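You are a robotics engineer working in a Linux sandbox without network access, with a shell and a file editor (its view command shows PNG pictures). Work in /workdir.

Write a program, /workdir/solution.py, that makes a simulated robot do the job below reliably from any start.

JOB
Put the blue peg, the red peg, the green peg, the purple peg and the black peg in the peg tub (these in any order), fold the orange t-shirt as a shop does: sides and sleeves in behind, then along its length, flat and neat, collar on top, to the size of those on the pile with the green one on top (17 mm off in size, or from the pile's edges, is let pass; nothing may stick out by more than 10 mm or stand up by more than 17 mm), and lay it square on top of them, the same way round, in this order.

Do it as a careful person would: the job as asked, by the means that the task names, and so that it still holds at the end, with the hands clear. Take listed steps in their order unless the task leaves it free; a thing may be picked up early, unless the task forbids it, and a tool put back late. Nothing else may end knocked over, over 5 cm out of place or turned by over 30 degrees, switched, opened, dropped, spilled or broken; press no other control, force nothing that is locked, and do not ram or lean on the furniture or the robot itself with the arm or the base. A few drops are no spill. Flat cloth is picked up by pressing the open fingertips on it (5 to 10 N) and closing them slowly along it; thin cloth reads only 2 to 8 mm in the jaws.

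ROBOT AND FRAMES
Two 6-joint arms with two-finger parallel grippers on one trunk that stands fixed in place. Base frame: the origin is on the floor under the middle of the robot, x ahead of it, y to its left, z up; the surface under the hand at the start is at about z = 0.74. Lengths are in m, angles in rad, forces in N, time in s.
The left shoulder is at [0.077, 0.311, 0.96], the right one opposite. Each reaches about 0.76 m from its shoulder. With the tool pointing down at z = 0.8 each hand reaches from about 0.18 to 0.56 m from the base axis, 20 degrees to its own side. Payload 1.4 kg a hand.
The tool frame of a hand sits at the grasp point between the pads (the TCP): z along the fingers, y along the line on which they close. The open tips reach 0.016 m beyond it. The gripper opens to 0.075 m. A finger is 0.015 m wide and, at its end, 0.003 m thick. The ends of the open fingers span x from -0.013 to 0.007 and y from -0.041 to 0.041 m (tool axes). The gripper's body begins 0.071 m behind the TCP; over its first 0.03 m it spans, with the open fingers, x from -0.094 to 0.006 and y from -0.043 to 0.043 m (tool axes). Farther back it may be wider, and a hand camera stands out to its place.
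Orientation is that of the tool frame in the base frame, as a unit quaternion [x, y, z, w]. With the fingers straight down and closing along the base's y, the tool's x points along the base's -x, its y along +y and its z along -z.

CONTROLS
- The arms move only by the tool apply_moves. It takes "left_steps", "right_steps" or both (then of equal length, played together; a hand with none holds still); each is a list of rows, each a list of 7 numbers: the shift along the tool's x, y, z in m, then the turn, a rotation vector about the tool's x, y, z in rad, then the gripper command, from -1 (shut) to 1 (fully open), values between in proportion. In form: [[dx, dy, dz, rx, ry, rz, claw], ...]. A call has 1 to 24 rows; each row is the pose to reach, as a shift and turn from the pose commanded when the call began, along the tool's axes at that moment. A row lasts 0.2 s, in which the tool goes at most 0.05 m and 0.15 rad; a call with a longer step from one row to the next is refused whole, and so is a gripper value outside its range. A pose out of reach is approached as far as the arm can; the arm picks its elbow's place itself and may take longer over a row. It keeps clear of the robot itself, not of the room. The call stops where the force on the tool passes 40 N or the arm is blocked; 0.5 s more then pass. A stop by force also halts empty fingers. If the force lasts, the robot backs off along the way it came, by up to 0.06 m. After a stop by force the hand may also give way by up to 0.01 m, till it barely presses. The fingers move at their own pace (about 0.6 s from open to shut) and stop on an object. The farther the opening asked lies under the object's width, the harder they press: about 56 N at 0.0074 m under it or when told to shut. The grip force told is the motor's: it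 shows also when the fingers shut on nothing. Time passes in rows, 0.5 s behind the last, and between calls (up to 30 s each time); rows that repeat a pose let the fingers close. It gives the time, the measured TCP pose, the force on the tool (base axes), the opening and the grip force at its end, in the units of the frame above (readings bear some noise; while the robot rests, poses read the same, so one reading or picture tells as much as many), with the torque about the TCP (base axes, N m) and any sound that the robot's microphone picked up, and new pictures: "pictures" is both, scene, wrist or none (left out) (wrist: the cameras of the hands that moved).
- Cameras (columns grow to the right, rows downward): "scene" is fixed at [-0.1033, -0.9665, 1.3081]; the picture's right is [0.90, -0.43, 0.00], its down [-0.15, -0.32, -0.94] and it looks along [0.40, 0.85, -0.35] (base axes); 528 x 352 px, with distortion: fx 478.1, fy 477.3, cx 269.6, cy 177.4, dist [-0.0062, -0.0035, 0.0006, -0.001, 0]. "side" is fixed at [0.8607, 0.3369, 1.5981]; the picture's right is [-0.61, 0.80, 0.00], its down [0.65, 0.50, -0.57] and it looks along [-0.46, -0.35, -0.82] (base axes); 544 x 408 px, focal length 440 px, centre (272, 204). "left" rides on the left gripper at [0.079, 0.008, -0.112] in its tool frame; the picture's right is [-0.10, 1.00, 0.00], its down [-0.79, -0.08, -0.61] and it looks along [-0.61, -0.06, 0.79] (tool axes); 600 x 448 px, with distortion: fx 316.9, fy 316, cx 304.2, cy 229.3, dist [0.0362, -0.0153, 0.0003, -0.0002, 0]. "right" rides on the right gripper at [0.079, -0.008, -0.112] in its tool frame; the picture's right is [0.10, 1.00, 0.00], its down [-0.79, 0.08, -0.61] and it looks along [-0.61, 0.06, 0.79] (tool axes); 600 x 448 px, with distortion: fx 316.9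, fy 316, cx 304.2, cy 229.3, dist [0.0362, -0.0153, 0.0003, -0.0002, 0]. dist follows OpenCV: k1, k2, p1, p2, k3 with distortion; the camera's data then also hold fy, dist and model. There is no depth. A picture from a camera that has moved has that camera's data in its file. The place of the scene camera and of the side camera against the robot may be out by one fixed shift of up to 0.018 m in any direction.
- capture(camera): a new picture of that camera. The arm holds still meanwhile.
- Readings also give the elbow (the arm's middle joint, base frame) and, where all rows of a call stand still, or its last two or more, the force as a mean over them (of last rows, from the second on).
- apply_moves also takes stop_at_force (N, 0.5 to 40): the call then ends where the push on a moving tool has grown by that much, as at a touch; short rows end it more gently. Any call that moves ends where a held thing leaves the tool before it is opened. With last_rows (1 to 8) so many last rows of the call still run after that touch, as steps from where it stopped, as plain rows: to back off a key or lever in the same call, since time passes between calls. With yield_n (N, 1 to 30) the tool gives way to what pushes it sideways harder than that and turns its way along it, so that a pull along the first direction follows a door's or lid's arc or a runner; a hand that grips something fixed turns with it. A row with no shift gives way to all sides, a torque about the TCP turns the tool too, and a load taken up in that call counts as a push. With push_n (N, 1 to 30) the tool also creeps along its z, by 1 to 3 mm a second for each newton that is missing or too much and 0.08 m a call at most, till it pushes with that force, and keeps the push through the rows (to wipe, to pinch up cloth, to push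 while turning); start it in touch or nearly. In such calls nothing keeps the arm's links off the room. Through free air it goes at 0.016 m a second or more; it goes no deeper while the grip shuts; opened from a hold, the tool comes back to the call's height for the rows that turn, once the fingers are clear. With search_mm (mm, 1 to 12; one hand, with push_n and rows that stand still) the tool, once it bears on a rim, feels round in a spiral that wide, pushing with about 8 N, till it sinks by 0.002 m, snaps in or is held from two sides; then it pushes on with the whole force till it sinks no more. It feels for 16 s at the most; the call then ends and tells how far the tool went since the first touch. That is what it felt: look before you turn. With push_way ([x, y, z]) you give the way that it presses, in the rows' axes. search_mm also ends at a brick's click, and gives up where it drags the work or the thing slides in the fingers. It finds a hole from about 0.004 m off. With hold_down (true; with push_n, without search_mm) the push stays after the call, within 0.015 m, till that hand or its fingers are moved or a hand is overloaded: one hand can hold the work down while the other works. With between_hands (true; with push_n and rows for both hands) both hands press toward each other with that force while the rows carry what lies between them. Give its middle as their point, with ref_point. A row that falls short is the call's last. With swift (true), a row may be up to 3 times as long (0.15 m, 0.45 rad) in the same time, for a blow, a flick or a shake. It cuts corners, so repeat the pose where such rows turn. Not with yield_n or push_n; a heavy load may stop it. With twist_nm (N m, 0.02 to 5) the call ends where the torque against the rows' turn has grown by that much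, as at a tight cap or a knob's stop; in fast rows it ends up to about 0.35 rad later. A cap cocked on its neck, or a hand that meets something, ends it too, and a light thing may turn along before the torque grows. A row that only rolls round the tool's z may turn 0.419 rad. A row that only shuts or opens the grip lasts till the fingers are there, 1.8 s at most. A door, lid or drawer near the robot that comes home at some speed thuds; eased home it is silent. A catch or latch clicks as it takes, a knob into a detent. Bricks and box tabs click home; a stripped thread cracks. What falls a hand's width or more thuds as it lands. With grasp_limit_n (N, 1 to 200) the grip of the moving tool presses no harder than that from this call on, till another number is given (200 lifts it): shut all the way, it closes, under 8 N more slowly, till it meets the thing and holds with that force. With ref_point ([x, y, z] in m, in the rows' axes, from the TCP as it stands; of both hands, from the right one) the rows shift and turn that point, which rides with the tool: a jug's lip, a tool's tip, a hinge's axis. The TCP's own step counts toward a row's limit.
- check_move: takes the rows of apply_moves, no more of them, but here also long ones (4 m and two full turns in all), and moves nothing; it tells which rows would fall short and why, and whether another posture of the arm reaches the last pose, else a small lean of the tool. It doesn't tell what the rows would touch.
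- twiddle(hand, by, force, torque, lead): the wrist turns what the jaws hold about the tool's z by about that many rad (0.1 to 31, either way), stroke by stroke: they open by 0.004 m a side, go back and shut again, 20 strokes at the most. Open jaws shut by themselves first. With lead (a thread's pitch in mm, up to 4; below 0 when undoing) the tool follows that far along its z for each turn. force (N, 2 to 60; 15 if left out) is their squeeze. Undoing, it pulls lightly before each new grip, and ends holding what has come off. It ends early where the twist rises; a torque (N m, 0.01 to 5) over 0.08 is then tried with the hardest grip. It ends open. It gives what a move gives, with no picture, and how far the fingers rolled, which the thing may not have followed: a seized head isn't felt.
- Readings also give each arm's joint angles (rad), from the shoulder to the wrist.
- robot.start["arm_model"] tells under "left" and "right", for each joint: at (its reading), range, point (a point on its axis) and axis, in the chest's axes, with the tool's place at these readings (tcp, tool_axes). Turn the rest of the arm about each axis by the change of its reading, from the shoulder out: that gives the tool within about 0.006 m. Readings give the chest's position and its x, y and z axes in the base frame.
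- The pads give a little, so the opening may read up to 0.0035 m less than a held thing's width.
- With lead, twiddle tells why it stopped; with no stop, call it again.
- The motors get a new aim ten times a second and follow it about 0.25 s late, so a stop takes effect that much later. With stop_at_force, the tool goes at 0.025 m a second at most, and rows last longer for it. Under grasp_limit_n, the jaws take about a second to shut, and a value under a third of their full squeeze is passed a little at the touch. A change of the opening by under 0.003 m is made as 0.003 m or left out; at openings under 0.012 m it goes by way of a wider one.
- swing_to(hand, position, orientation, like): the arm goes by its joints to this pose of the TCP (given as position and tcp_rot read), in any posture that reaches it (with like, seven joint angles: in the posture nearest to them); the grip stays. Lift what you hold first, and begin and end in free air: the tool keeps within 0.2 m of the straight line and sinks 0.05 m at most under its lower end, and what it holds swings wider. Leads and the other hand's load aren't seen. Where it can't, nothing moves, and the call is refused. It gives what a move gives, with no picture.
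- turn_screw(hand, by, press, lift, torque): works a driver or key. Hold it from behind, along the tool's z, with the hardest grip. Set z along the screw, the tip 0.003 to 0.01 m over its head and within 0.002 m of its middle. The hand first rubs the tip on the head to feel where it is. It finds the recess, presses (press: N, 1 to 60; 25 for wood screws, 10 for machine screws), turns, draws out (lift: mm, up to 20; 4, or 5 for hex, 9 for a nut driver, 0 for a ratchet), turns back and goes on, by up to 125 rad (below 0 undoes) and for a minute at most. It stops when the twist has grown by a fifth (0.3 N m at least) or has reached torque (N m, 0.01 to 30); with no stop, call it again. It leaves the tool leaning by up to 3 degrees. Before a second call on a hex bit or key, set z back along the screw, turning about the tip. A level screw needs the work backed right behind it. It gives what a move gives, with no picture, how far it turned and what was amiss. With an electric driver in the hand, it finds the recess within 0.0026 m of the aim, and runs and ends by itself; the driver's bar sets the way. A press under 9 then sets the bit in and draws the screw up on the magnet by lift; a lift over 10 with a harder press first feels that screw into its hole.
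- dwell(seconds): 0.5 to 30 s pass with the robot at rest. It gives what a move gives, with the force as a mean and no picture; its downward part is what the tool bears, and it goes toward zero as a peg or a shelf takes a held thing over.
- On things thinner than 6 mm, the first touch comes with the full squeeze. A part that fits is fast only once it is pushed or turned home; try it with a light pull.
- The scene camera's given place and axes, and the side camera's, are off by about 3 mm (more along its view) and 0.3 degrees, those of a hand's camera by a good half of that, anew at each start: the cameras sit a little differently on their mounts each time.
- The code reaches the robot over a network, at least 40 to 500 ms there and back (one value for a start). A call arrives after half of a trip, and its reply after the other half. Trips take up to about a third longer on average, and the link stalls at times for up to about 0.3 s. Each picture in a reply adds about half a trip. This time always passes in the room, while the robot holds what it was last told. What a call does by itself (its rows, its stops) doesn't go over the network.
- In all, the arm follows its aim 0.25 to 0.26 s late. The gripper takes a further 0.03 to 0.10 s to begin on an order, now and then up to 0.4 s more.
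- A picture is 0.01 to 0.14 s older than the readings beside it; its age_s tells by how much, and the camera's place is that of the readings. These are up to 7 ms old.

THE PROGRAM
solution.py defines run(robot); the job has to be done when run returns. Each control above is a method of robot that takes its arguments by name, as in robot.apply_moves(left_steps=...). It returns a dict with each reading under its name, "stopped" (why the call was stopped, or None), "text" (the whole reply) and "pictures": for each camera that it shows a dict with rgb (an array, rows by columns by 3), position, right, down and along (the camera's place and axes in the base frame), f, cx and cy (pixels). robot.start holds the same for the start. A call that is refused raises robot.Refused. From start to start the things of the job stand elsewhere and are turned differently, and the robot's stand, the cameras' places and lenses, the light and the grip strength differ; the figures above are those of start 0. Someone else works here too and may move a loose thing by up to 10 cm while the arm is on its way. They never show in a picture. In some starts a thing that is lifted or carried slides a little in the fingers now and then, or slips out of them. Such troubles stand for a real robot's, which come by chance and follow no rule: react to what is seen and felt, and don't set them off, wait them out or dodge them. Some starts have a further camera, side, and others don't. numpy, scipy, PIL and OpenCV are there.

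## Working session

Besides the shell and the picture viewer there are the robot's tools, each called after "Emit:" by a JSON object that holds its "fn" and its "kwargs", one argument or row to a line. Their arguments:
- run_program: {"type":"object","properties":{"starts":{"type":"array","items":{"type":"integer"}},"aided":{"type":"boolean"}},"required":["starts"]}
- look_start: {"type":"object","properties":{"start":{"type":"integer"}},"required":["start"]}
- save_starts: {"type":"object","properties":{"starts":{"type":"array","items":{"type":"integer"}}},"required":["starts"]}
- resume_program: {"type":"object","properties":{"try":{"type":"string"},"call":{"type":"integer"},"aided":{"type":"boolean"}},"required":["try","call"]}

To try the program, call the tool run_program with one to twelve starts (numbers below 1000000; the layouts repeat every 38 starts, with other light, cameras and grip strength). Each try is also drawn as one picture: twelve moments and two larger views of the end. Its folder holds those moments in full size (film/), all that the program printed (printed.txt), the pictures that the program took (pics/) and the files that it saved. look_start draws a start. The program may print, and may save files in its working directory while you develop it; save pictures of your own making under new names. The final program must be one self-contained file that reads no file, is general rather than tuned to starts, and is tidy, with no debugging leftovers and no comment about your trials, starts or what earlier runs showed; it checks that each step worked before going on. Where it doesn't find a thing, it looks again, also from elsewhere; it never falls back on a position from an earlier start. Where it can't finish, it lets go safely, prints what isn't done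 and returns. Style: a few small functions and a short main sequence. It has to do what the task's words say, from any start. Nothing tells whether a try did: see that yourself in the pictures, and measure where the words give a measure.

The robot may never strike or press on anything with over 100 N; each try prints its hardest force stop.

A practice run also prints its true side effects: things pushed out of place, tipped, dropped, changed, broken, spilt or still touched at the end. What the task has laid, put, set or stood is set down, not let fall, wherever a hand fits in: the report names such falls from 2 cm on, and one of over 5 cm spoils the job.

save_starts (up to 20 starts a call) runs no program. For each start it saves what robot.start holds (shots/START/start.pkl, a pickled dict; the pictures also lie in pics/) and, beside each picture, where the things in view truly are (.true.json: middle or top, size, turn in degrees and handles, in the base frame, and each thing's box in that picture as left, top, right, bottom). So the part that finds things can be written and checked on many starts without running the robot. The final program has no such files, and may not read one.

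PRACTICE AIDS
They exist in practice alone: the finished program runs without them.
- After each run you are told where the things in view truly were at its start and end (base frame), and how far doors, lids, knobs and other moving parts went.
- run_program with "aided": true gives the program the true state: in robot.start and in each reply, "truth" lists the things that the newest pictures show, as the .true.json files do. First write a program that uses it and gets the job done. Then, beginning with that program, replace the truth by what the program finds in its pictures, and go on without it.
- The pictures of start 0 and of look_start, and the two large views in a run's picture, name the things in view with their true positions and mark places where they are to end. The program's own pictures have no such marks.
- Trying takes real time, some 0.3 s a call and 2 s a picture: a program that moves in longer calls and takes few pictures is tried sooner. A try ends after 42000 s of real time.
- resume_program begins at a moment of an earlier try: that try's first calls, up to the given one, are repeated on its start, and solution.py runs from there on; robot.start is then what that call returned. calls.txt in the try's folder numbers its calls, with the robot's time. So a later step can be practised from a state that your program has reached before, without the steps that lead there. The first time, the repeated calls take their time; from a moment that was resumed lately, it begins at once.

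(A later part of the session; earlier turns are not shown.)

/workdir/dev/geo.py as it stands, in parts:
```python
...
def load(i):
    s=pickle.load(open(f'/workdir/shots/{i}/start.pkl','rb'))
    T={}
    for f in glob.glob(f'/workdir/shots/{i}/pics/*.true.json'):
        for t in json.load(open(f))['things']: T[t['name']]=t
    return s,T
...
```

```bash
cd /workdir; cat dev/x7.py; cat dev/x5.py; cat dev/harness.py
```

```text
def shove(rig, start, end, offset, z, yaw, press, pace=0.012):
    """Presses the open fingertips on a thing and slides it from one pose to another."""
    arm = rig.right
    count = int(max(np.linalg.norm(end[:2] - start[:2]) / pace, abs(end[2] - start[2]) / 0.08)) + 2
    poses = np.linspace(start, end, count)
    far = max(placed(start, offset, z), placed(end, offset, z), key=arm.span)
    R = stance(arm, far, yaw) if abs(end[2] - start[2]) < 1 else pointing(yaw)
    touch(rig, {arm: (placed(start, offset, z), R)}, OPEN, press)
    for pose in poses[1:]:
        arm.step(placed(pose, offset, z), rot((pose[2] - start[2]) * UP) @ R, press=press)
    arm.stay(press=press * 0.9); rig.play(); note(rig, 'shoved', arm=arm, snap=True)
    arm.line(arm.goal()[0] + 0.05 * UP); rig.play()

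def flip_onto(rig, packet, size, pile):
    ahead, sides = heading(packet[2]), {rig.left: 1, rig.right: -1}
    yaw0 = packet[2] + np.pi
    half = size[1] / 2 - 0.022
    def facing(arm, p, yaw, lean):
        return stance(arm, p, yaw - sides[arm] * np.pi / 2, sides[arm] * lean, 25, 25)
    hands = {}
    for arm, side in sides.items():
        guess = placed(packet, (-size[0] / 2, -side * half), CLOTH)
        R = facing(arm, guess + 0.015 * ahead, yaw0, -4)
        seen = outermost(hover(rig, arm, guess + 0.015 * ahead + 0.01 * UP, R), guess, -ahead, 0.03, TABLE + 0.008)
        hands[arm] = placed(packet, (local(packet, seen)[0], -side * half)), R
        note(rig, 'fold seen', local(packet, seen))
    say('pinched', pinch(rig, hands, ahead, P['fgap'], 0.008))
    hang = size[0] - (P['fgap'] - 0.008) + 0.005
    def carry(pose, u, z, lean, pace=0.02):
        ends = {arm: placed(pose, (u, side * half), z) for arm, side in sides.items()}
        together({arm: (p, facing(arm, p, wrap(pose[2]), lean)) for arm, p in ends.items()}, pace)
    back = np.r_[packet[:2], yaw0]
    carry(back, size[0] / 2 - 0.035, TABLE + 0.05, -5, 0.012)
    carry(back, 0.02, PILE_TOP + hang + 0.03, 10)
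    rig.play()
    for arm in sides: note(rig, 'lifted', arm=arm, snap=True)
    u0, u1 = size[0] / 2 - 0.01, size[0] / 2 - hang
    carry(pile, u0, PILE_TOP + hang + 0.03, 20, 0.015)
    for arm in sides: arm.stay(2)
    carry(pile, u0 - 0.01, PILE_TOP + hang - 0.015, 20, 0.015)
    rig.play()
    for arm in sides: note(rig, 'over', arm=arm, snap=True)
    carry(pile, u0 - 0.07, PILE_TOP + hang * 0.62, 20, 0.015)
    carry(pile, u1 + 0.03, PILE_TOP + 0.05, 25, 0.015)
    carry(pile, u1, PILE_TOP + 0.022, 25, 0.015)
    rig.settle(*sides, within=0.003)
    for arm in sides: note(rig, 'down', arm=arm, snap=True)
    let_go(rig, sides, -heading(pile[2]), 0.025, 0.04)
    rig.park(rig.left)

def experiment(robot):
    P.update(fgap=0.045)
    rig, S = restore(robot, '013_start35', 'packet'); packet, size, pile = S['packet'], S['size'], S['pile']
    goal = np.array([0.41, -0.02, -np.pi])
    shove(rig, packet, goal, (0, 0), TABLE + 0.015, packet[2] + rad(116), 5.0)
    packet, size = see_packet(rig, np.r_[goal[:2], 0], TABLE); packet[2] += np.pi
    home, work = pile.copy(), np.array([0.42, -0.26, 0.0]); del rig.obstacles['pile']
    shove(rig, pile, work, (-0.02, 0.03), PILE_TOP, pile[2] - rad(20), 5.0)
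    pile = find_pile(rig, [work]); save(rig, 'near', packet=packet, size=size, pile=pile, home=home)
    flip_onto(rig, packet, size, pile)
    see_packet(rig, pile, PILE_TOP); save(rig, 'laid', packet=packet, size=size, pile=pile, home=home)
    del rig.obstacles['pile']
    shove(rig, pile, home, (0, 0), PILE_TOP + 0.018, pile[2] - rad(20), 6.0)
    see_packet(rig, home, PILE_TOP)

VAR = {0: {}, 1: dict(cgap=0.04), 2: dict(cgap=0.07), 3: dict(cside=15)}
ORDER = [1, 35, 21, 33, 11, 34, 27, 0, 17, 24, 10, 25]
def experiment(robot):
    k = ORDER.index(start_no() % 38) if start_no() % 38 in ORDER else 0
    P.update(VAR[k % 4]); P['high'] = (0.26, 0.22, 0.29)[k % 3]; say(VAR[k % 4], P['high'])
    rig = Rig(robot)
    rig.park(rig.left)
    shirt = find_shirt(rig)
    try:
        clear_pegs(rig, shirt)
    except Failed as e:
        say('PEGS FAILED', e); rig.park(rig.left)
    say('pegs done', '#%d' % robot.n)
    pile = find_pile(rig, placed(shirt, [(0.17, -0.42), (0.17, -0.55), (0.0, -0.45), (0.33, -0.45)]))
    edge = table_edge(rig.overlook(rig.right, shirt, 0.35, rad(-80)), shirt)
    strip, width = fold_sides(rig, shirt, edge); save(rig, 'strip', strip=strip, width=width, edge=edge, pile=pile)
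    packet, size = fold_length(rig, strip, width, edge); save(rig, 'packet', packet=packet, size=size, edge=edge, pile=pile)
    lay_on_pile(rig, packet, size, pile)


# ---------------------------------------------------------------- development harness
import os, pickle, time, traceback
np.set_printoptions(precision=4, suppress=True, linewidth=200)
T0 = time.time()
def say(*a):
    with open('dev.txt', 'a') as f:
        print('[%5.1f|%4.0f]' % (Spy.t, time.time() - T0), *[round(float(x), 4) if isinstance(x, (float, np.floating)) else x for x in a], file=f)
class Spy:
    t = 0.0
    def __init__(s, robot):
        s.r = robot; s.start = robot.start; s.Refused = robot.Refused; s.n = 0; s.log = []; s.truth = robot.start.get('truth'); s.last = robot.start
    def __getattr__(s, name):
        f = getattr(s.r, name)
        def call(**kw):
            r = f(**kw); s.n += 1
            Spy.t = r.get('t', Spy.t); s.truth = r.get('truth', s.truth)
            if 'left_opening' in r: s.last = r
            if r.get('stopped'): say('STOPPED', s.n, r['stopped'][:70])
            s.log.append((name, dict(kw), {k: v for k, v in r.items() if k != 'pictures'}))
            return r
        return call
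def start_no():
    import re
    m = re.search(r'start(\d+)', os.getcwd()); return int(m.group(1)) if m else 0
SNAP = [0]
def ortho(pic, z=0.745, x=(0.12, 0.84), y=(-0.9, 0.15), res=0.0015):
    X, Y = np.meshgrid(np.arange(x[1], x[0], -res), np.arange(y[1], y[0], -res), indexing='ij')
    G = np.stack([X, Y, np.full(X.shape, z)], -1)
    return np.nan_to_num(np.dstack([pic.sample(pic.colour[..., k], G) for k in (2, 1, 0)]) * 215).clip(0, 255).astype(np.uint8)
def keep(im, tag):
    SNAP[0] += 1; cv2.imwrite('s%02d_%s.jpg' % (SNAP[0], tag), im, [1, 93])
def note(rig, tag, *a, arm=None, snap=False, pics=()):
    r = rig.robot
    if arm:
        p, R = arm.pose(); g, G = arm.goal(); h = arm.name
        a += ('err', ((p - g) * 1000).round(1), 'tilt %.0f' % np.degrees(np.arccos(-R[2, 2])), 'Fz', r.last[h + '_contact_force'][2], 'open', arm.opening, 'grip', r.last[h + '_gripper_force'])
    if pics and r.truth:
        a += tuple('top %.3f' % t['top_z'] for t in r.truth if 'orange' in t['name'])
    say('#%d' % r.n, tag, *a)
    if snap: keep(r.capture(camera=arm.name)['pictures'][arm.name]['rgb'][..., ::-1], tag)
    for p in pics: keep((p.colour[..., ::-1] * 215).clip(0, 255).astype(np.uint8), tag)
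def run(robot):
    spy = Spy(robot)
    try:
        experiment(spy)
    except Exception:
        say(traceback.format_exc()[-700:]); print(traceback.format_exc()[-200:])
    finally:
        pickle.dump((robot.start, spy.log), open('log.pkl', 'wb'))
def save(rig, tag, **kw):
    """State for a later resume."""
    arms = {a.name: {k: v for k, v in a.__dict__.items() if k != 'obstacles'} for a in rig.arms}
    pickle.dump((rig.robot.n, arms, rig.obstacles, kw), open(tag + '.pkl', 'wb')); say('saved', tag, 'call', rig.robot.n)
def restore(robot, run, tag):
    n, arms, obstacles, kw = pickle.load(open('/workdir/runs/%s/%s.pkl' % (run, tag), 'rb'))
    rig = Rig.__new__(Rig); rig.robot, rig.obstacles, rig.arms = robot, obstacles, []
    for name in ('left', 'right'):
        a = Arm.__new__(Arm); a.__dict__.update(arms[name]); a.obstacles = obstacles; rig.arms.append(a)
    rig.left, rig.right = rig.arms; robot.n = n
    robot.last = [r for _, _, r in pickle.load(open('/workdir/runs/%s/log.pkl' % run, 'rb'))[1][:n] if 'left_opening' in r][-1]
    return rig, kw
```

```bash
cd /workdir; ls runs/014_start35 runs/014_start35/film; cat runs/014_start35/dev.txt | cut -c1-200; cat runs/014_start35/printed.txt | tail -20; cat dev/m.py dev/ld.py dev/mont.py; cat dev/fk.sh; cat dev/fake.py
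```

```text
runs/014_start35:
calls.txt
dev.txt
film
film.png
laid.pkl
log.pkl
near.pkl
pics
printed.txt
s01_touch.jpg
s02_shoved.jpg
s03_packet.jpg
s04_touch.jpg
s05_shoved.jpg
s06_touch.jpg
s07_touch.jpg
s08_shut.jpg
s09_shut.jpg
s10_lifted.jpg
s11_lifted.jpg
s12_over.jpg
s13_over.jpg
s14_down.jpg
s15_down.jpg
s16_packet.jpg
s17_touch.jpg
s18_shoved.jpg
s19_packet.jpg
solution.py

runs/014_start35/film:
00_0s.png
01_31s.png
02_61s.png
03_87s.png
04_114s.png
05_146s.png
06_173s.png
07_220s.png
08_279s.png
09_347s.png
10_436s.png
11_527s.png
[415.1|2185] #235 touch err [-5.5  0.4 -7.2] tilt 1 Fz 7.5 open 0.0748 grip 0.1
[424.5|2551] #238 shoved err [-3.9 -1.9 -3. ] tilt 1 Fz 3.7 open 0.0748 grip 0.1
[431.3|2635] #242 packet [ 0.4022 -0.0271  0.1043] [0.2243 0.1854] 0.0013 top 0.779
[440.5|2667] #248 touch err [-5.7  3.5 -3.3] tilt 9 Fz 10.2 open 0.0748 grip 0.0
[448.0|2716] #251 shoved err [-10.6  -1.5  -3.4] tilt 9 Fz 3.1 open 0.0748 grip 0.1
[457.8|2755] #258 pile [ 0.414  -0.2677 -0.0378]
[457.8|2755] saved near call 258
[462.8|2773] #260 fold seen [-0.106  -0.0431]
[465.6|2782] #262 fold seen [-0.1197  0.0663]
[471.3|2914] #267 touch err [1.8 5.6 2.7] tilt 25 Fz 8.7 open 0.0447 grip 0.0
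[471.3|2917] #268 touch err [0.1 3.2 6. ] tilt 26 Fz 10.6 open 0.0451 grip 0.9
[474.0|2981] #270 shut err [13.5  5.2  3.6] tilt 26 Fz 3.4 open 0.0051 grip 51.0
[474.0|2985] #271 shut err [14.8  4.7  7.6] tilt 27 Fz 8.1 open 0.0062 grip 17.7
[474.0|2990] pinched True
[478.6|3089] #273 lifted err [ 0.8  8.2 -0.9] tilt 26 Fz -3.1 open 0.0048 grip 50.8
[478.6|3091] #274 lifted err [ 4.2  3.9 -7.3] tilt 27 Fz -2.9 open 0.0048 grip 51.3
[485.5|3228] #277 over err [0.3 5.3 5.9] tilt 57 Fz 1.6 open 0.0048 grip 50.9
[485.5|3231] #278 over err [ -2.4   5.3 -15.3] tilt 31 Fz 1.3 open 0.0046 grip 51.2
[492.6|3467] #283 down err [2.4 2.8 3.2] tilt 35 Fz 0.8 open 0.0048 grip 51.4
[492.6|3475] #284 down err [-0.2  0.3 -1.4] tilt 36 Fz -0.6 open 0.0046 grip 51.6
[505.7|3590] #290 packet [ 0.398  -0.2485 -0.0048] [0.2237 0.1826] 0.002 top 0.819
[505.7|3590] saved laid call 290
[514.3|3702] #296 touch err [-10.7  -1.   -6.5] tilt 18 Fz 5.3 open 0.075 grip 0.0
[522.1|4002] #299 shoved err [-24.7  16.6  -6.8] tilt 15 Fz 7.8 open 0.0748 grip 0.0
[527.0|4061] #303 packet [ 0.4894 -0.5546  0.0252] [0.2195 0.1788] 0.0018 top 0.816
"""m.py run-glob tag-glob cols scale [index...] : montage of saved snaps"""
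import sys,glob; sys.path.insert(0,'/workdir/dev'); from mont import mont
F=[];L=[]
for d in sorted(glob.glob('/workdir/runs/'+sys.argv[1])):
    f=sorted(sum([glob.glob(d+'/s*_'+t+'.jpg') for t in sys.argv[2].split(',')],[]))
    if len(sys.argv)>5: f=[f[int(i)] for i in sys.argv[5:] if -len(f)<=int(i)<len(f)]
    F+=f; L+=[d.split('/')[-1].replace('start','')+' '+x.split('/')[-1][:-4] for x in f]
mont(F,int(sys.argv[3]),'/workdir/dev/a.png',float(sys.argv[4]),L)
"""Loads a try's pictures as Picture objects. exec after the solution's code."""
import pickle, glob, json, os, sys
sys.path.insert(0,'/workdir/dev'); from mont import mont
np.set_printoptions(precision=4,suppress=True,linewidth=190)
def load_run(d):
    if not d.startswith('/'): d=glob.glob('/workdir/runs/'+d)[-1]
    st, log = pickle.load(open(d + '/log.pkl', 'rb'))
    arms = {h: Arm(st, h, {}) for h in ('left', 'right')}
    files = sorted(f for f in glob.glob(d + '/pics/*.png') if not os.path.basename(f).startswith('000'))
    pics = []
    for i, (name, kw, r) in enumerate(log):
        if 'left_joint angles' in r:
            for a in arms.values(): a.read(r)
        if name == 'capture':
            f = files.pop(0); assert kw['camera'] in f, (f, kw)
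            if kw['camera'] not in arms: continue
            data = json.load(open(f[:-4] + '.json')); data['rgb'] = cv2.imread(f)[..., ::-1].copy()
            p = Picture(data, arms[kw['camera']]); p.call = i + 1; p.truth = r.get('truth'); p.file = f; p.rgb=data['rgb']
            pics.append(p)
    return st, arms, pics, log
def shirt_of(truth):
    c = np.array([t for t in truth if 'orange' in t['name']][0]['own_corners'])[:, :2]
    v = (c[1] - c[0]) + (c[2] - c[3]); return np.r_[(c[0] + c[1]) / 2, angle(v) - np.pi / 2]
def load_005(s):
    d = f'/workdir/runs/005_start{s}'; st = pickle.load(open(d + '/start.pkl', 'rb')); L = pickle.load(open(d + '/log.pkl', 'rb'))
    arms = {h: Arm(st, h, {}) for h in ('left', 'right')}; pics = []
    for tag, cmd, r in L:
        for a in arms.values(): a.read(r)
        for h, p in r.get('pictures', {}).items():
            if h in arms: pics.append(Picture(p, arms[h])); pics[-1].truth = r.get('truth'); pics[-1].rgb=p['rgb']
    return st, arms, pics
import sys, cv2, numpy as np
def mont(files, cols, out, scale=1.0, labels=None):
    ims=[]
    for i,f in enumerate(files):
        im=cv2.imread(f) if isinstance(f,str) else f.copy()
        if im is None: continue
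        if scale!=1: im=cv2.resize(im,None,fx=scale,fy=scale,interpolation=cv2.INTER_AREA if scale<1 else cv2.INTER_CUBIC)
        lab=labels[i] if labels else (f[-28:] if isinstance(f,str) else str(i))
        cv2.putText(im,lab,(3,14),cv2.FONT_HERSHEY_SIMPLEX,0.45,(0,0,0),3)
        cv2.putText(im,lab,(3,14),cv2.FONT_HERSHEY_SIMPLEX,0.45,(0,255,255),1)
        ims.append(im)
    h=max(i.shape[0] for i in ims); w=max(i.shape[1] for i in ims)
    rows=(len(ims)+cols-1)//cols
    M=np.zeros((rows*h,cols*w,3),np.uint8)
    for k,im in enumerate(ims):
        r,c=divmod(k,cols); M[r*h:r*h+im.shape[0],c*w:c*w+im.shape[1]]=im
    cv2.imwrite(out,M)
if __name__=='__main__':
    mont(sys.argv[4:],int(sys.argv[2]),sys.argv[1],float(sys.argv[3]))
python3 dev/fake.py "$@" >/dev/null; for n in "$@"; do echo $n $(tail -n 2 /tmp/fake_start$n/dev.txt | cut -c1-130 | tr '\n' ' '); done
"""Kinematic stand-in for the robot, to catch slips in the code before a real try."""
import sys, pickle, json, glob, os, numpy as np
from scipy.spatial.transform import Rotation
src=open('/workdir/solution.py').read(); G={}; exec(compile(src,'solution.py','exec'),G); cv2=G['cv2']
class Fake:
    class Refused(Exception): pass
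    def __init__(s,n):
        s.start=pickle.load(open(f'/workdir/shots/{n%38}/start.pkl','rb')); T={}
        for f in glob.glob(f'/workdir/shots/{n%38}/pics/*.true.json'):
            for t in json.load(open(f))['things']: T[t['name']]=t
        s.T=T; c=np.array(T['orange t-shirt']['own_corners'])[:,:2]; v=(c[1]-c[0])+(c[2]-c[3]); s.sh=np.r_[(c[0]+c[1])/2,G['angle'](v)-np.pi/2]
        s.edge=min(s.sh[0]-0.03,0.29); s.pile=np.r_[s.sh[:2]+[0.18,-0.43],0.1]; s.shape=G['OUTLINE'].copy(); s.holds=0; s.shut=False; s.peg=None
        s.arms={h:G['Arm'](s.start,h,{}) for h in('left','right')}; s.r={k:v for k,v in s.start.items() if k!='pictures'}; s.r['text']=''; s.r['stopped']=None
        s.loc={h:G['Picture'](s.start['pictures'][h],s.arms[h]).mount for h in s.arms}; s.hand={h:np.load(f'/workdir/dev/hand_{h}.npy') for h in s.arms}
    def apply_moves(s,**kw):
        for h,a in s.arms.items():
            rows=kw.get(h+'_steps')
            if rows is None: continue
            assert 1<=len(rows)<=24; p0,R0=a.command; last=np.zeros(3),np.eye(3)
            for r in rows:
                d,R=np.array(r[:3]),G['rot'](r[3:6]); assert np.linalg.norm(d-last[0])<=0.05 and np.linalg.norm(G['rotvec'](last[1].T@R))<=0.15 and -1<=r[6]<=1; last=d,R
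                p,R=p0+R0@d,R0@R; old=a.goal()[0]; q=a.solve(p+R@G['TIP'],R,-0.05); a.aim=a.aim if q is None else q; tip=a.goal()[0]
                if q is None: print('miss',h,p)
                if h=='right':
                    if r[6]==1 and tip[2]<0.745 and old[2]<0.745: s.sh[:2]+=(tip-old)[:2]
                    if s.shut and r[6]>-1: s.released()
                    s.shut=r[6]==-1
                    if s.holds==4 and s.shut and tip[2]>0.93 and not hasattr(s,'slid'): s.slid=1; s.sh[0]-=0.17; s.shape[:,0]=np.maximum(s.shape[:,0],0.22)
                else:
                    if r[6]==-1 and not s.peg and tip[2]<0.77 and s.holds<4: s.peg=min([n for n in s.T if 'tub' not in n and 'peg' in n],key=lambda n:np.linalg.norm(np.array(s.T[n]['centre'])-tip)); s.T.pop(s.peg)
                    if r[6]>-1: s.peg=None
            a.command=p,R; q=np.zeros(7); a.q=a.aim; q[G['JOINTS']]=a.aim-(G['RIG'].__dict__[h].trail*G['DEAD_BAND']+G['RIG'].__dict__[h].bias)
            s.r.update({h+'_joint angles':list(q),h+'_position':list(p),h+'_tcp_rot':list(Rotation.from_matrix(R).as_quat()),h+'_opening':max(0.021 if h=='left' and s.holds<4 else 0.004,(r[6]+1)*0.0375)}); n=len(rows)
            a.q=q[G['JOINTS']]
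        s.r['t']+=0.2*n+0.8
        return dict(s.r)
    def check_move(s,**kw): return dict(text='')
    def released(s):
        s.holds+=1
        if s.holds==2: s.shape[:,1]=np.maximum(s.shape[:,1],-0.093)
        if s.holds==4: s.shape[:,1]=np.minimum(s.shape[:,1],0.093)
        if s.holds==5: s.shape[:,0]=np.maximum(s.shape[:,0],0.22)
        if s.holds==6: s.sh=np.r_[G['placed'](s.pile,(-0.335,0))[:2],s.pile[2]]
    def capture(s,camera):
        d=dict(s.start['pictures'][camera]); a=s.arms[camera]; tip,R=a.chain(a.q)[:2]; c,C=tip+R@s.loc[camera][0],R@s.loc[camera][1]
        d.update(position=c,right=C[:,0],down=C[:,1],along=C[:,2]); pic=G['Picture'](d,a)
        im=np.zeros((448,600,3),np.uint8); im[:]=(110,100,90)
        def poly(pts,col):
            L=(pts-c)@C
            if L[:,2].max()<0.03: return
            pts=np.vstack([np.linspace(p,q,30) for p,q in zip(pts,np.roll(pts,-1,0))]); L=(pts-c)@C; L=L[L[:,2]>0.02]; f=L[:,:2]/L[:,2:]; r2=np.minimum((f**2).sum(1,keepdims=True),2)
            uv=f*(1+pic.dist[0]*r2+pic.dist[1]*r2**2)*pic.K.diagonal()[:2]+pic.K[:2,2]
            cv2.fillPoly(im,[np.int32(np.clip(uv,-9000,9000)*8)],col,cv2.LINE_AA,3)
        B=np.array([[-.5,-.5],[.5,-.5],[.5,.5],[-.5,.5]]); pl=G['placed']
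        poly(pl((s.edge+0.4,-0.2,0),B*[0.8,1.6]),(210,205,195)); poly(pl(s.pile,B*[0.22,0.18],0.772),(80,150,90)); poly(pl(s.pile,B*[0.04,0.05]-[0.04,0],0.78),(220,190,80))
        poly(pl(s.sh,s.shape,0.742 if s.holds<6 else 0.79),(200,100,40))
        for n,t in s.T.items():
            if 'tub' in n:
                for z in np.linspace(0.74,0.8,12): poly(pl((*t.get('top',t.get('centre'))[:2],np.radians(t['yaw'])),B*0.122,z),(190,165,20))
            elif 'peg' in n:
                for z in (0.741,0.748,0.755): poly(pl((*t['centre'][:2],np.radians(t['yaw'])),B*[0.076,0.024],z),dict(blue=(30,70,170),red=(170,30,35),green=(20,120,60),purple=(110,50,150),black=(30,30,30))[n.split()[0]])
        im[s.hand[camera]&(np.arange(448)>170)[:,None]&(np.abs(np.arange(600)-300)<270)]=20; d['rgb']=im
        return {'pictures':{camera:d},'stopped':None}
init=G['Rig'].__init__
def hook(self,robot): init(self,robot); G['RIG']=self
G['Rig'].__init__=hook
P0=dict(G.get('P',{}))
for n in map(int,sys.argv[1:]):
    G.get('P',{}).update(P0)
    d=f'/tmp/fake_start{n}'; os.system(f'rm -rf {d}; mkdir -p {d}'); os.chdir(d); f=Fake(n); G['run'](f); print(n,'t',round(f.r['t']))
```

```bash
cd /workdir; cat runs/013_start35/dev.txt | cut -c1-170 | sed -n '20,200p'
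```

```text
[190.2| 504] #94 down [0.6978 0.1718 0.764 ] err [ 1.7 -2.5  2.1] tilt 41 Fz 2.5 open 0.0216 grip 50.8
[213.1| 565] #104 purple [ 0.5567  0.2904 -0.0457] [0.5623 0.2867 3.0918]
[219.7| 581] #107 grip err [ 2.3  0.8 -3.2] tilt 41 Fz 2.9 open 0.0207 grip 51.2
[223.9| 599] #110 tub [0.6997 0.1569 0.1148] None err [ 0.6 -0.5  1.4] tilt 21 Fz -2.7 open 0.0207 grip 50.8
[239.0| 659] #116 down [0.7038 0.1655 0.779 ] err [-0.9  2.5 -5.3] tilt 39 Fz 1.0 open 0.0207 grip 50.8
[250.4| 688] pegs done #120
[255.3| 704] #124 pile [ 0.5142 -0.5913  0.0055]
[274.7| 756] #132 refit [ 0.3173 -0.1878 -0.038 ] [-0.0019  0.0054 -0.008 ] top 0.748
[274.7| 756] #132 pull [0. 0. 0.] edge 0.2902 room 0.0382 0.0382 far [np.float64(0.683), np.float64(0.587)]
[278.6| 767] #134 corner off [ 0.0093 -0.0094]
[283.7| 795] #139 touch err [-0.4 -1.3  0.9] tilt 4 Fz 7.9 open 0.0284 grip 0.1
[285.8| 882] #141 shut err [ 0.3 -4.6  1.3] tilt 3 Fz 4.8 open 0.0033 grip 8.0
[288.3| 967] #143 laid True err [ 1.3 -2.6  0.1] tilt 15 Fz 1.9 open 0.0031 grip 6.1
[294.1|1036] #147 corner off [-0.0449  0.0211]
[299.9|1140] #152 touch err [  3.  -10.    3.5] tilt 21 Fz 6.7 open 0.0282 grip 0.1
[301.9|1205] #154 shut err [  5.1 -16.4   5.9] tilt 21 Fz 3.6 open 0.0018 grip 51.0
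[306.4|1332] #156 laid True err [  4.8 -11.    3.1] tilt 43 Fz 1.5 open 0.0013 grip 50.9
[320.9|1406] #163 refit [ 0.3091 -0.1955 -0.0298] [-0.0082 -0.0077  0.0082] top 0.763
[320.9|1406] #163 pull [0. 0. 0.] edge 0.2902 room 0.0416 0.0416 far [np.float64(0.672), np.float64(0.566)]
[325.5|1417] #165 corner off [ 0.0053 -0.0031]
[331.1|1474] #170 touch err [4.1 5.4 2.4] tilt 4 Fz 8.4 open 0.0279 grip 0.0
[333.1|1535] #172 shut err [ 8.8 11.7  3.8] tilt 4 Fz 3.9 open 0.002 grip 50.5
[335.4|1601] #174 laid True err [10.2 -0.9  0.6] tilt 14 Fz 2.5 open 0.0018 grip 51.5
[341.2|1691] #178 corner off [-0.0373 -0.017 ]
[347.2|1830] #183 touch err [1.4 6.9 9.5] tilt 46 Fz 7.2 open 0.0282 grip 0.4
[349.3|1892] #185 shut err [ 5.1 15.1  9.4] tilt 48 Fz 4.0 open 0.0009 grip 0.1
[351.8|1945] #188 corner off [-0.053  -0.0114]
[358.6|2115] #193 touch err [4.7 4.5 9.2] tilt 41 Fz 7.1 open 0.0286 grip 0.0
[360.7|2181] #195 shut err [ 8.1 12.2  9. ] tilt 43 Fz 5.3 open 0.0026 grip 5.7
[365.3|2332] #197 laid True err [-2.4  1.2 -7.2] tilt 28 Fz 0.6 open 0.0024 grip 5.3
[371.6|2414] #201 strip [0.0825 0.0865 0.0851 0.0832 0.083 ] [0.0921 0.094  0.0911 0.1008 0.1061] hem -0.0051 top 0.781
[371.6|2414] saved strip call 201
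[371.6|2414] #201 left by [0. 0. 0.]
[374.7|2423] #203 hem seen left [0.0034 0.0429]
[377.8|2431] #205 hem seen right [ 0.0035 -0.0659]
[385.2|2576] #211 touch err [ 2.9 -6.8  5.2] tilt 27 Fz 8.1 open 0.0321 grip 0.0
[385.2|2581] #212 touch err [ 2.5 -3.1  4.6] tilt 25 Fz 14.2 open 0.0317 grip 0.3
[387.9|2673] #214 shut err [ -3.3 -10.1   5.9] tilt 26 Fz 5.9 open 0.0044 grip 14.5
[387.9|2681] #215 shut err [ 1.5 -1.2  4.5] tilt 26 Fz 9.3 open 0.0037 grip 50.6
[391.8|2823] #217 up True err [-2.9 -4.4 -4.9] tilt 30 Fz -2.5 open 0.0044 grip 13.5
[391.8|2829] #218 up True err [2.3 3.  3.9] tilt 30 Fz -2.6 open 0.0037 grip 51.1
[395.3|2962] #222 collar True 0.3184 slid 0.1352 top 0.845
[398.4|3067] #223 laid True err [ -4.1 -16.9  -4.8] tilt 45 Fz -1.1 open 0.0044 grip 13.6
[398.4|3074] #224 laid True err [ 4.9  1.9 12.7] tilt 26 Fz 0.5 open 0.0037 grip 51.2
[407.4|3185] #229 packet [ 0.5213 -0.2093 -0.076 ] [0.2151 0.185 ] 0.0017 top 0.783
[407.4|3185] saved packet call 229
[410.1|3192] #231 corner [-0.0032 -0.0057  0.004 ]
[415.2|3351] #236 touch err [0.5 0.7 3.9] tilt 5 Fz 12.4 open 0.0398 grip 0.1
[417.5|3446] #238 shut err [-0.4 -0.8  4.8] tilt 5 Fz 9.6 open 0.0042 grip 51.2
[422.5|3615] #240 lifted True err [ 14.4 -14.7 -10.6] tilt 42 Fz -2.7 open 0.0042 grip 51.2
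[427.5|3732] #242 over True err [  0.4  -0.1 -26.8] tilt 52 Fz 0.4 open 0.0033 grip 50.9
[434.9|3967] #247 down True err [ 0.1 -2.4  2.6] tilt 36 Fz 2.8 open 0.0033 grip 50.9
[439.9|4044] #251 packet [ 0.4939 -0.5895  1.3925] [0.2482 0.1174] 0.0123 top 0.829
```

```bash
cd /workdir; python3 dev/m.py '014*' 'packet,lifted,over,down,shoved' 4 0.55; python3 - <<'E'
import pickle
st,log=pickle.load(open('/workdir/runs/014_start35/log.pkl','rb'))
for i in (len(log)-1,):
    r=log[i][2]
    for t in r.get('truth',[]): print(t)
for t in st.get('truth',[]): print(t)
E
```

```text
{'name': 'blue peg', 'centre': [0.699, 0.172, 0.755], 'size': [0.076, 0.024, 0.016], 'yaw': -179.0, 'tilt': 90, 'foot_top_z': [0.741, 0.768]}
{'name': 'peg tub', 'top': [0.699, 0.164, 0.744], 'size': [0.114, 0.114], 'yaw': -173.0}
{'name': 'red peg', 'centre': [0.711, 0.2, 0.752], 'size': [0.076, 0.024, 0.016], 'yaw': 2.0, 'tilt': 0, 'foot_top_z': [0.744, 0.76]}
{'name': 'green peg', 'centre': [0.7, 0.144, 0.752], 'size': [0.076, 0.024, 0.016], 'yaw': 5.0, 'tilt': 0, 'foot_top_z': [0.744, 0.76]}
{'name': 'purple peg', 'centre': [0.7, 0.17, 0.773], 'size': [0.076, 0.024, 0.016], 'yaw': -14.0, 'tilt': 4, 'foot_top_z': [0.762, 0.784]}
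{'name': 'black peg', 'centre': [0.709, 0.123, 0.752], 'size': [0.076, 0.024, 0.016], 'yaw': 1.0, 'tilt': 0, 'foot_top_z': [0.744, 0.76]}
{'name': 'orange t-shirt', 'centre': [0.484, -0.55, 0.795], 'corners': [[0.393, -0.641, 0.807], [0.592, -0.63, 0.792], [0.578, -0.442, 0.776], [0.381, -0.481, 0.807]], 'top_z': 0.816, 'own_corners': [[0.547, -0.513, 0.788], [0.545, -0.584, 0.792], [0.551, -0.514, 0.798], [0.545, -0.572, 0.801]], 'lies_open': 0.28, 'neck': [0.594, -0.534, 0.783]}
{'name': 'folded green t-shirt', 'centre': [0.506, -0.557, 0.771], 'size': [0.189, 0.229, 0.021], 'yaw': -87.0, 'tilt': 0, 'foot_top_z': [0.761, 0.782]}
{'name': 'folded cream t-shirt', 'centre': [0.505, -0.555, 0.75], 'size': [0.189, 0.229, 0.021], 'yaw': -91.0, 'tilt': 0, 'foot_top_z': [0.738, 0.762]}
{'name': 'blue peg', 'centre': [0.699, 0.172, 0.755], 'size': [0.076, 0.024, 0.016], 'yaw': -179.0, 'tilt': 90, 'foot_top_z': [0.741, 0.768]}
{'name': 'peg tub', 'top': [0.699, 0.164, 0.744], 'size': [0.114, 0.114], 'yaw': -173.0}
{'name': 'red peg', 'centre': [0.711, 0.2, 0.752], 'size': [0.076, 0.024, 0.016], 'yaw': 2.0, 'tilt': 0, 'foot_top_z': [0.744, 0.76]}
{'name': 'green peg', 'centre': [0.7, 0.144, 0.752], 'size': [0.076, 0.024, 0.016], 'yaw': 5.0, 'tilt': 0, 'foot_top_z': [0.744, 0.76]}
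{'name': 'purple peg', 'centre': [0.7, 0.17, 0.773], 'size': [0.076, 0.024, 0.016], 'yaw': -14.0, 'tilt': 4, 'foot_top_z': [0.762, 0.784]}
{'name': 'black peg', 'centre': [0.709, 0.123, 0.752], 'size': [0.076, 0.024, 0.016], 'yaw': 1.0, 'tilt': 0, 'foot_top_z': [0.744, 0.76]}
{'name': 'orange t-shirt', 'centre': [0.514, -0.205, 0.753], 'corners': [[0.615, -0.306, 0.743], [0.63, -0.123, 0.745], [0.419, -0.116, 0.75], [0.419, -0.293, 0.749]], 'top_z': 0.783, 'own_corners': [[0.607, -0.21, 0.744], [0.591, -0.185, 0.756], [0.544, -0.253, 0.76], [0.555, -0.166, 0.749]], 'lies_open': 0.28, 'neck': [0.631, -0.205, 0.742]}
```

View /workdir/dev/a.png

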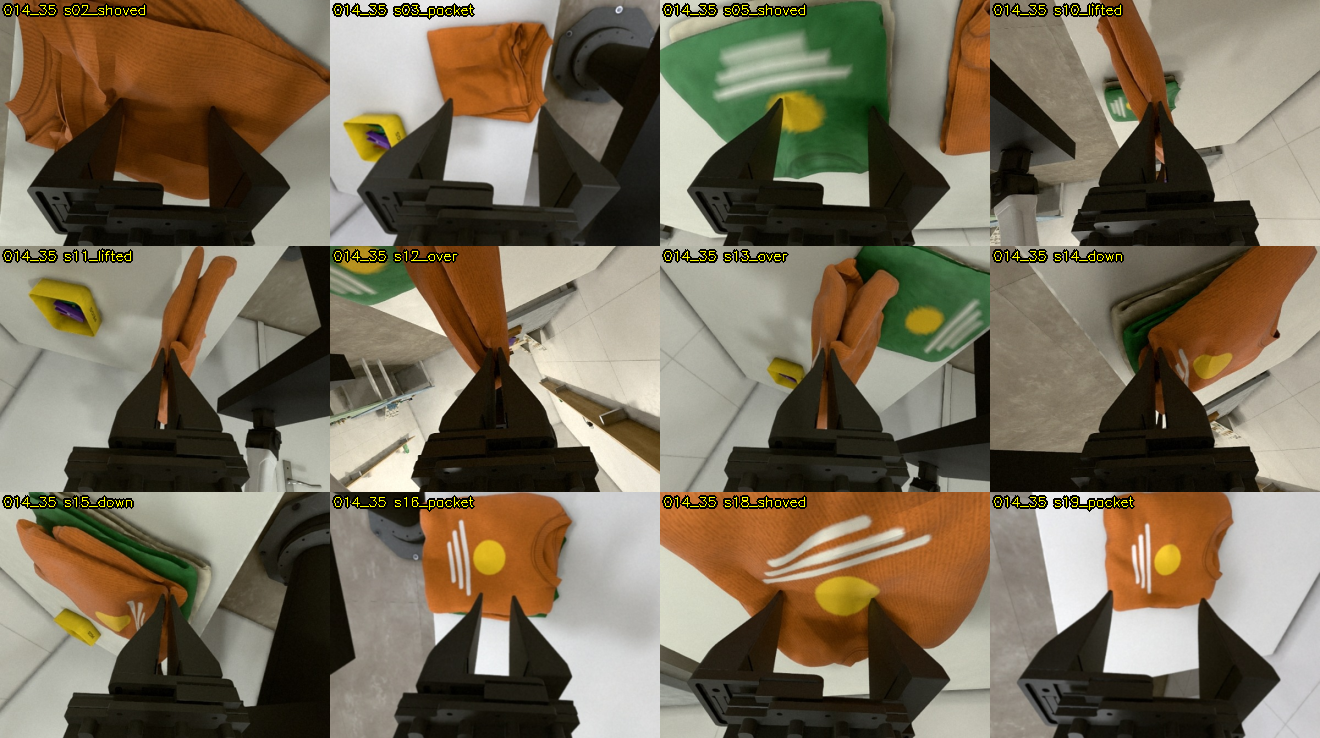

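View /workdir/runs/014_start35/film.png

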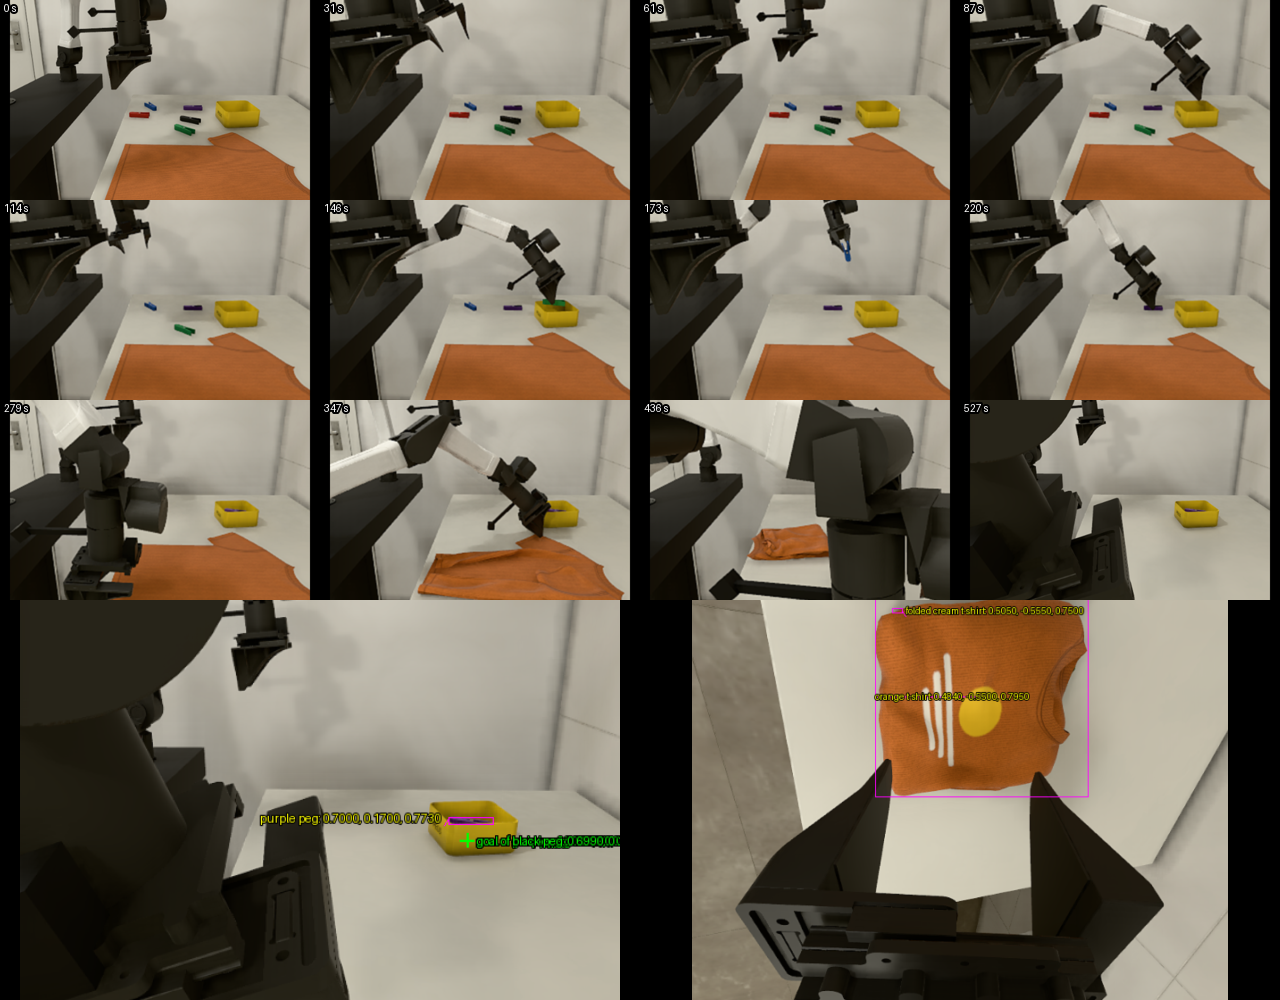

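```bash
cd /workdir; python3 dev/m.py '013*' 'strip' 4 0.62 0; cp dev/a.png dev/b.png; python3 dev/m.py '013*' 'packet' 4 0.62 0; for d in runs/013*; do echo $d $(grep -h -E ' strip \[| packet \[' $d/dev.txt | head -3 | sed -e 's/.*strip.*top/strip top/' -e 's/.*packet .*\] \[/packet [/' | tr '\n' ' '); done
```

```text
runs/013_start0 strip top 0.778 strip top 0.778 packet [0.2337 0.1744] 0.0011 top 0.783
runs/013_start1 strip top 0.773
runs/013_start10 strip top 0.768 packet [0.2427 0.172 ] 0.002 top 0.782 packet [0.2584 0.1615] 0.0143 top 0.832
runs/013_start11 strip top 0.767 strip top 0.766 packet [0.2171 0.1908] 0.0011 top 0.777
runs/013_start17 strip top 0.771 strip top 0.769 packet [0.2117 0.1952] 0.0024 top 0.793
runs/013_start21 strip top 0.781 packet [0.2059 0.1803] 0.0017 top 0.798 packet [0.1729 0.1619] 0.0039 top 0.827
runs/013_start24 strip top 0.770 strip top 0.769 packet [0.2144 0.1827] 0.0011 top 0.782
runs/013_start25 strip top 0.778 strip top 0.777 packet [0.2116 0.1791] 0.0018 top 0.780
runs/013_start27 strip top 0.771 packet [0.2285 0.1804] 0.0019 top 0.786 packet [0.2146 0.1954] 0.0034 top 0.824
runs/013_start33 strip top 0.768 strip top 0.768 packet [0.21 0.1865] 0.0012 top 0.789
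runs/013_start34 strip top 0.763 strip top 0.764 packet [0.2085 0.1695] 0.0018 top 0.783
runs/013_start35 strip top 0.781 packet [0.2151 0.185 ] 0.0017 top 0.783 packet [0.2482 0.1174] 0.0123 top 0.829
```

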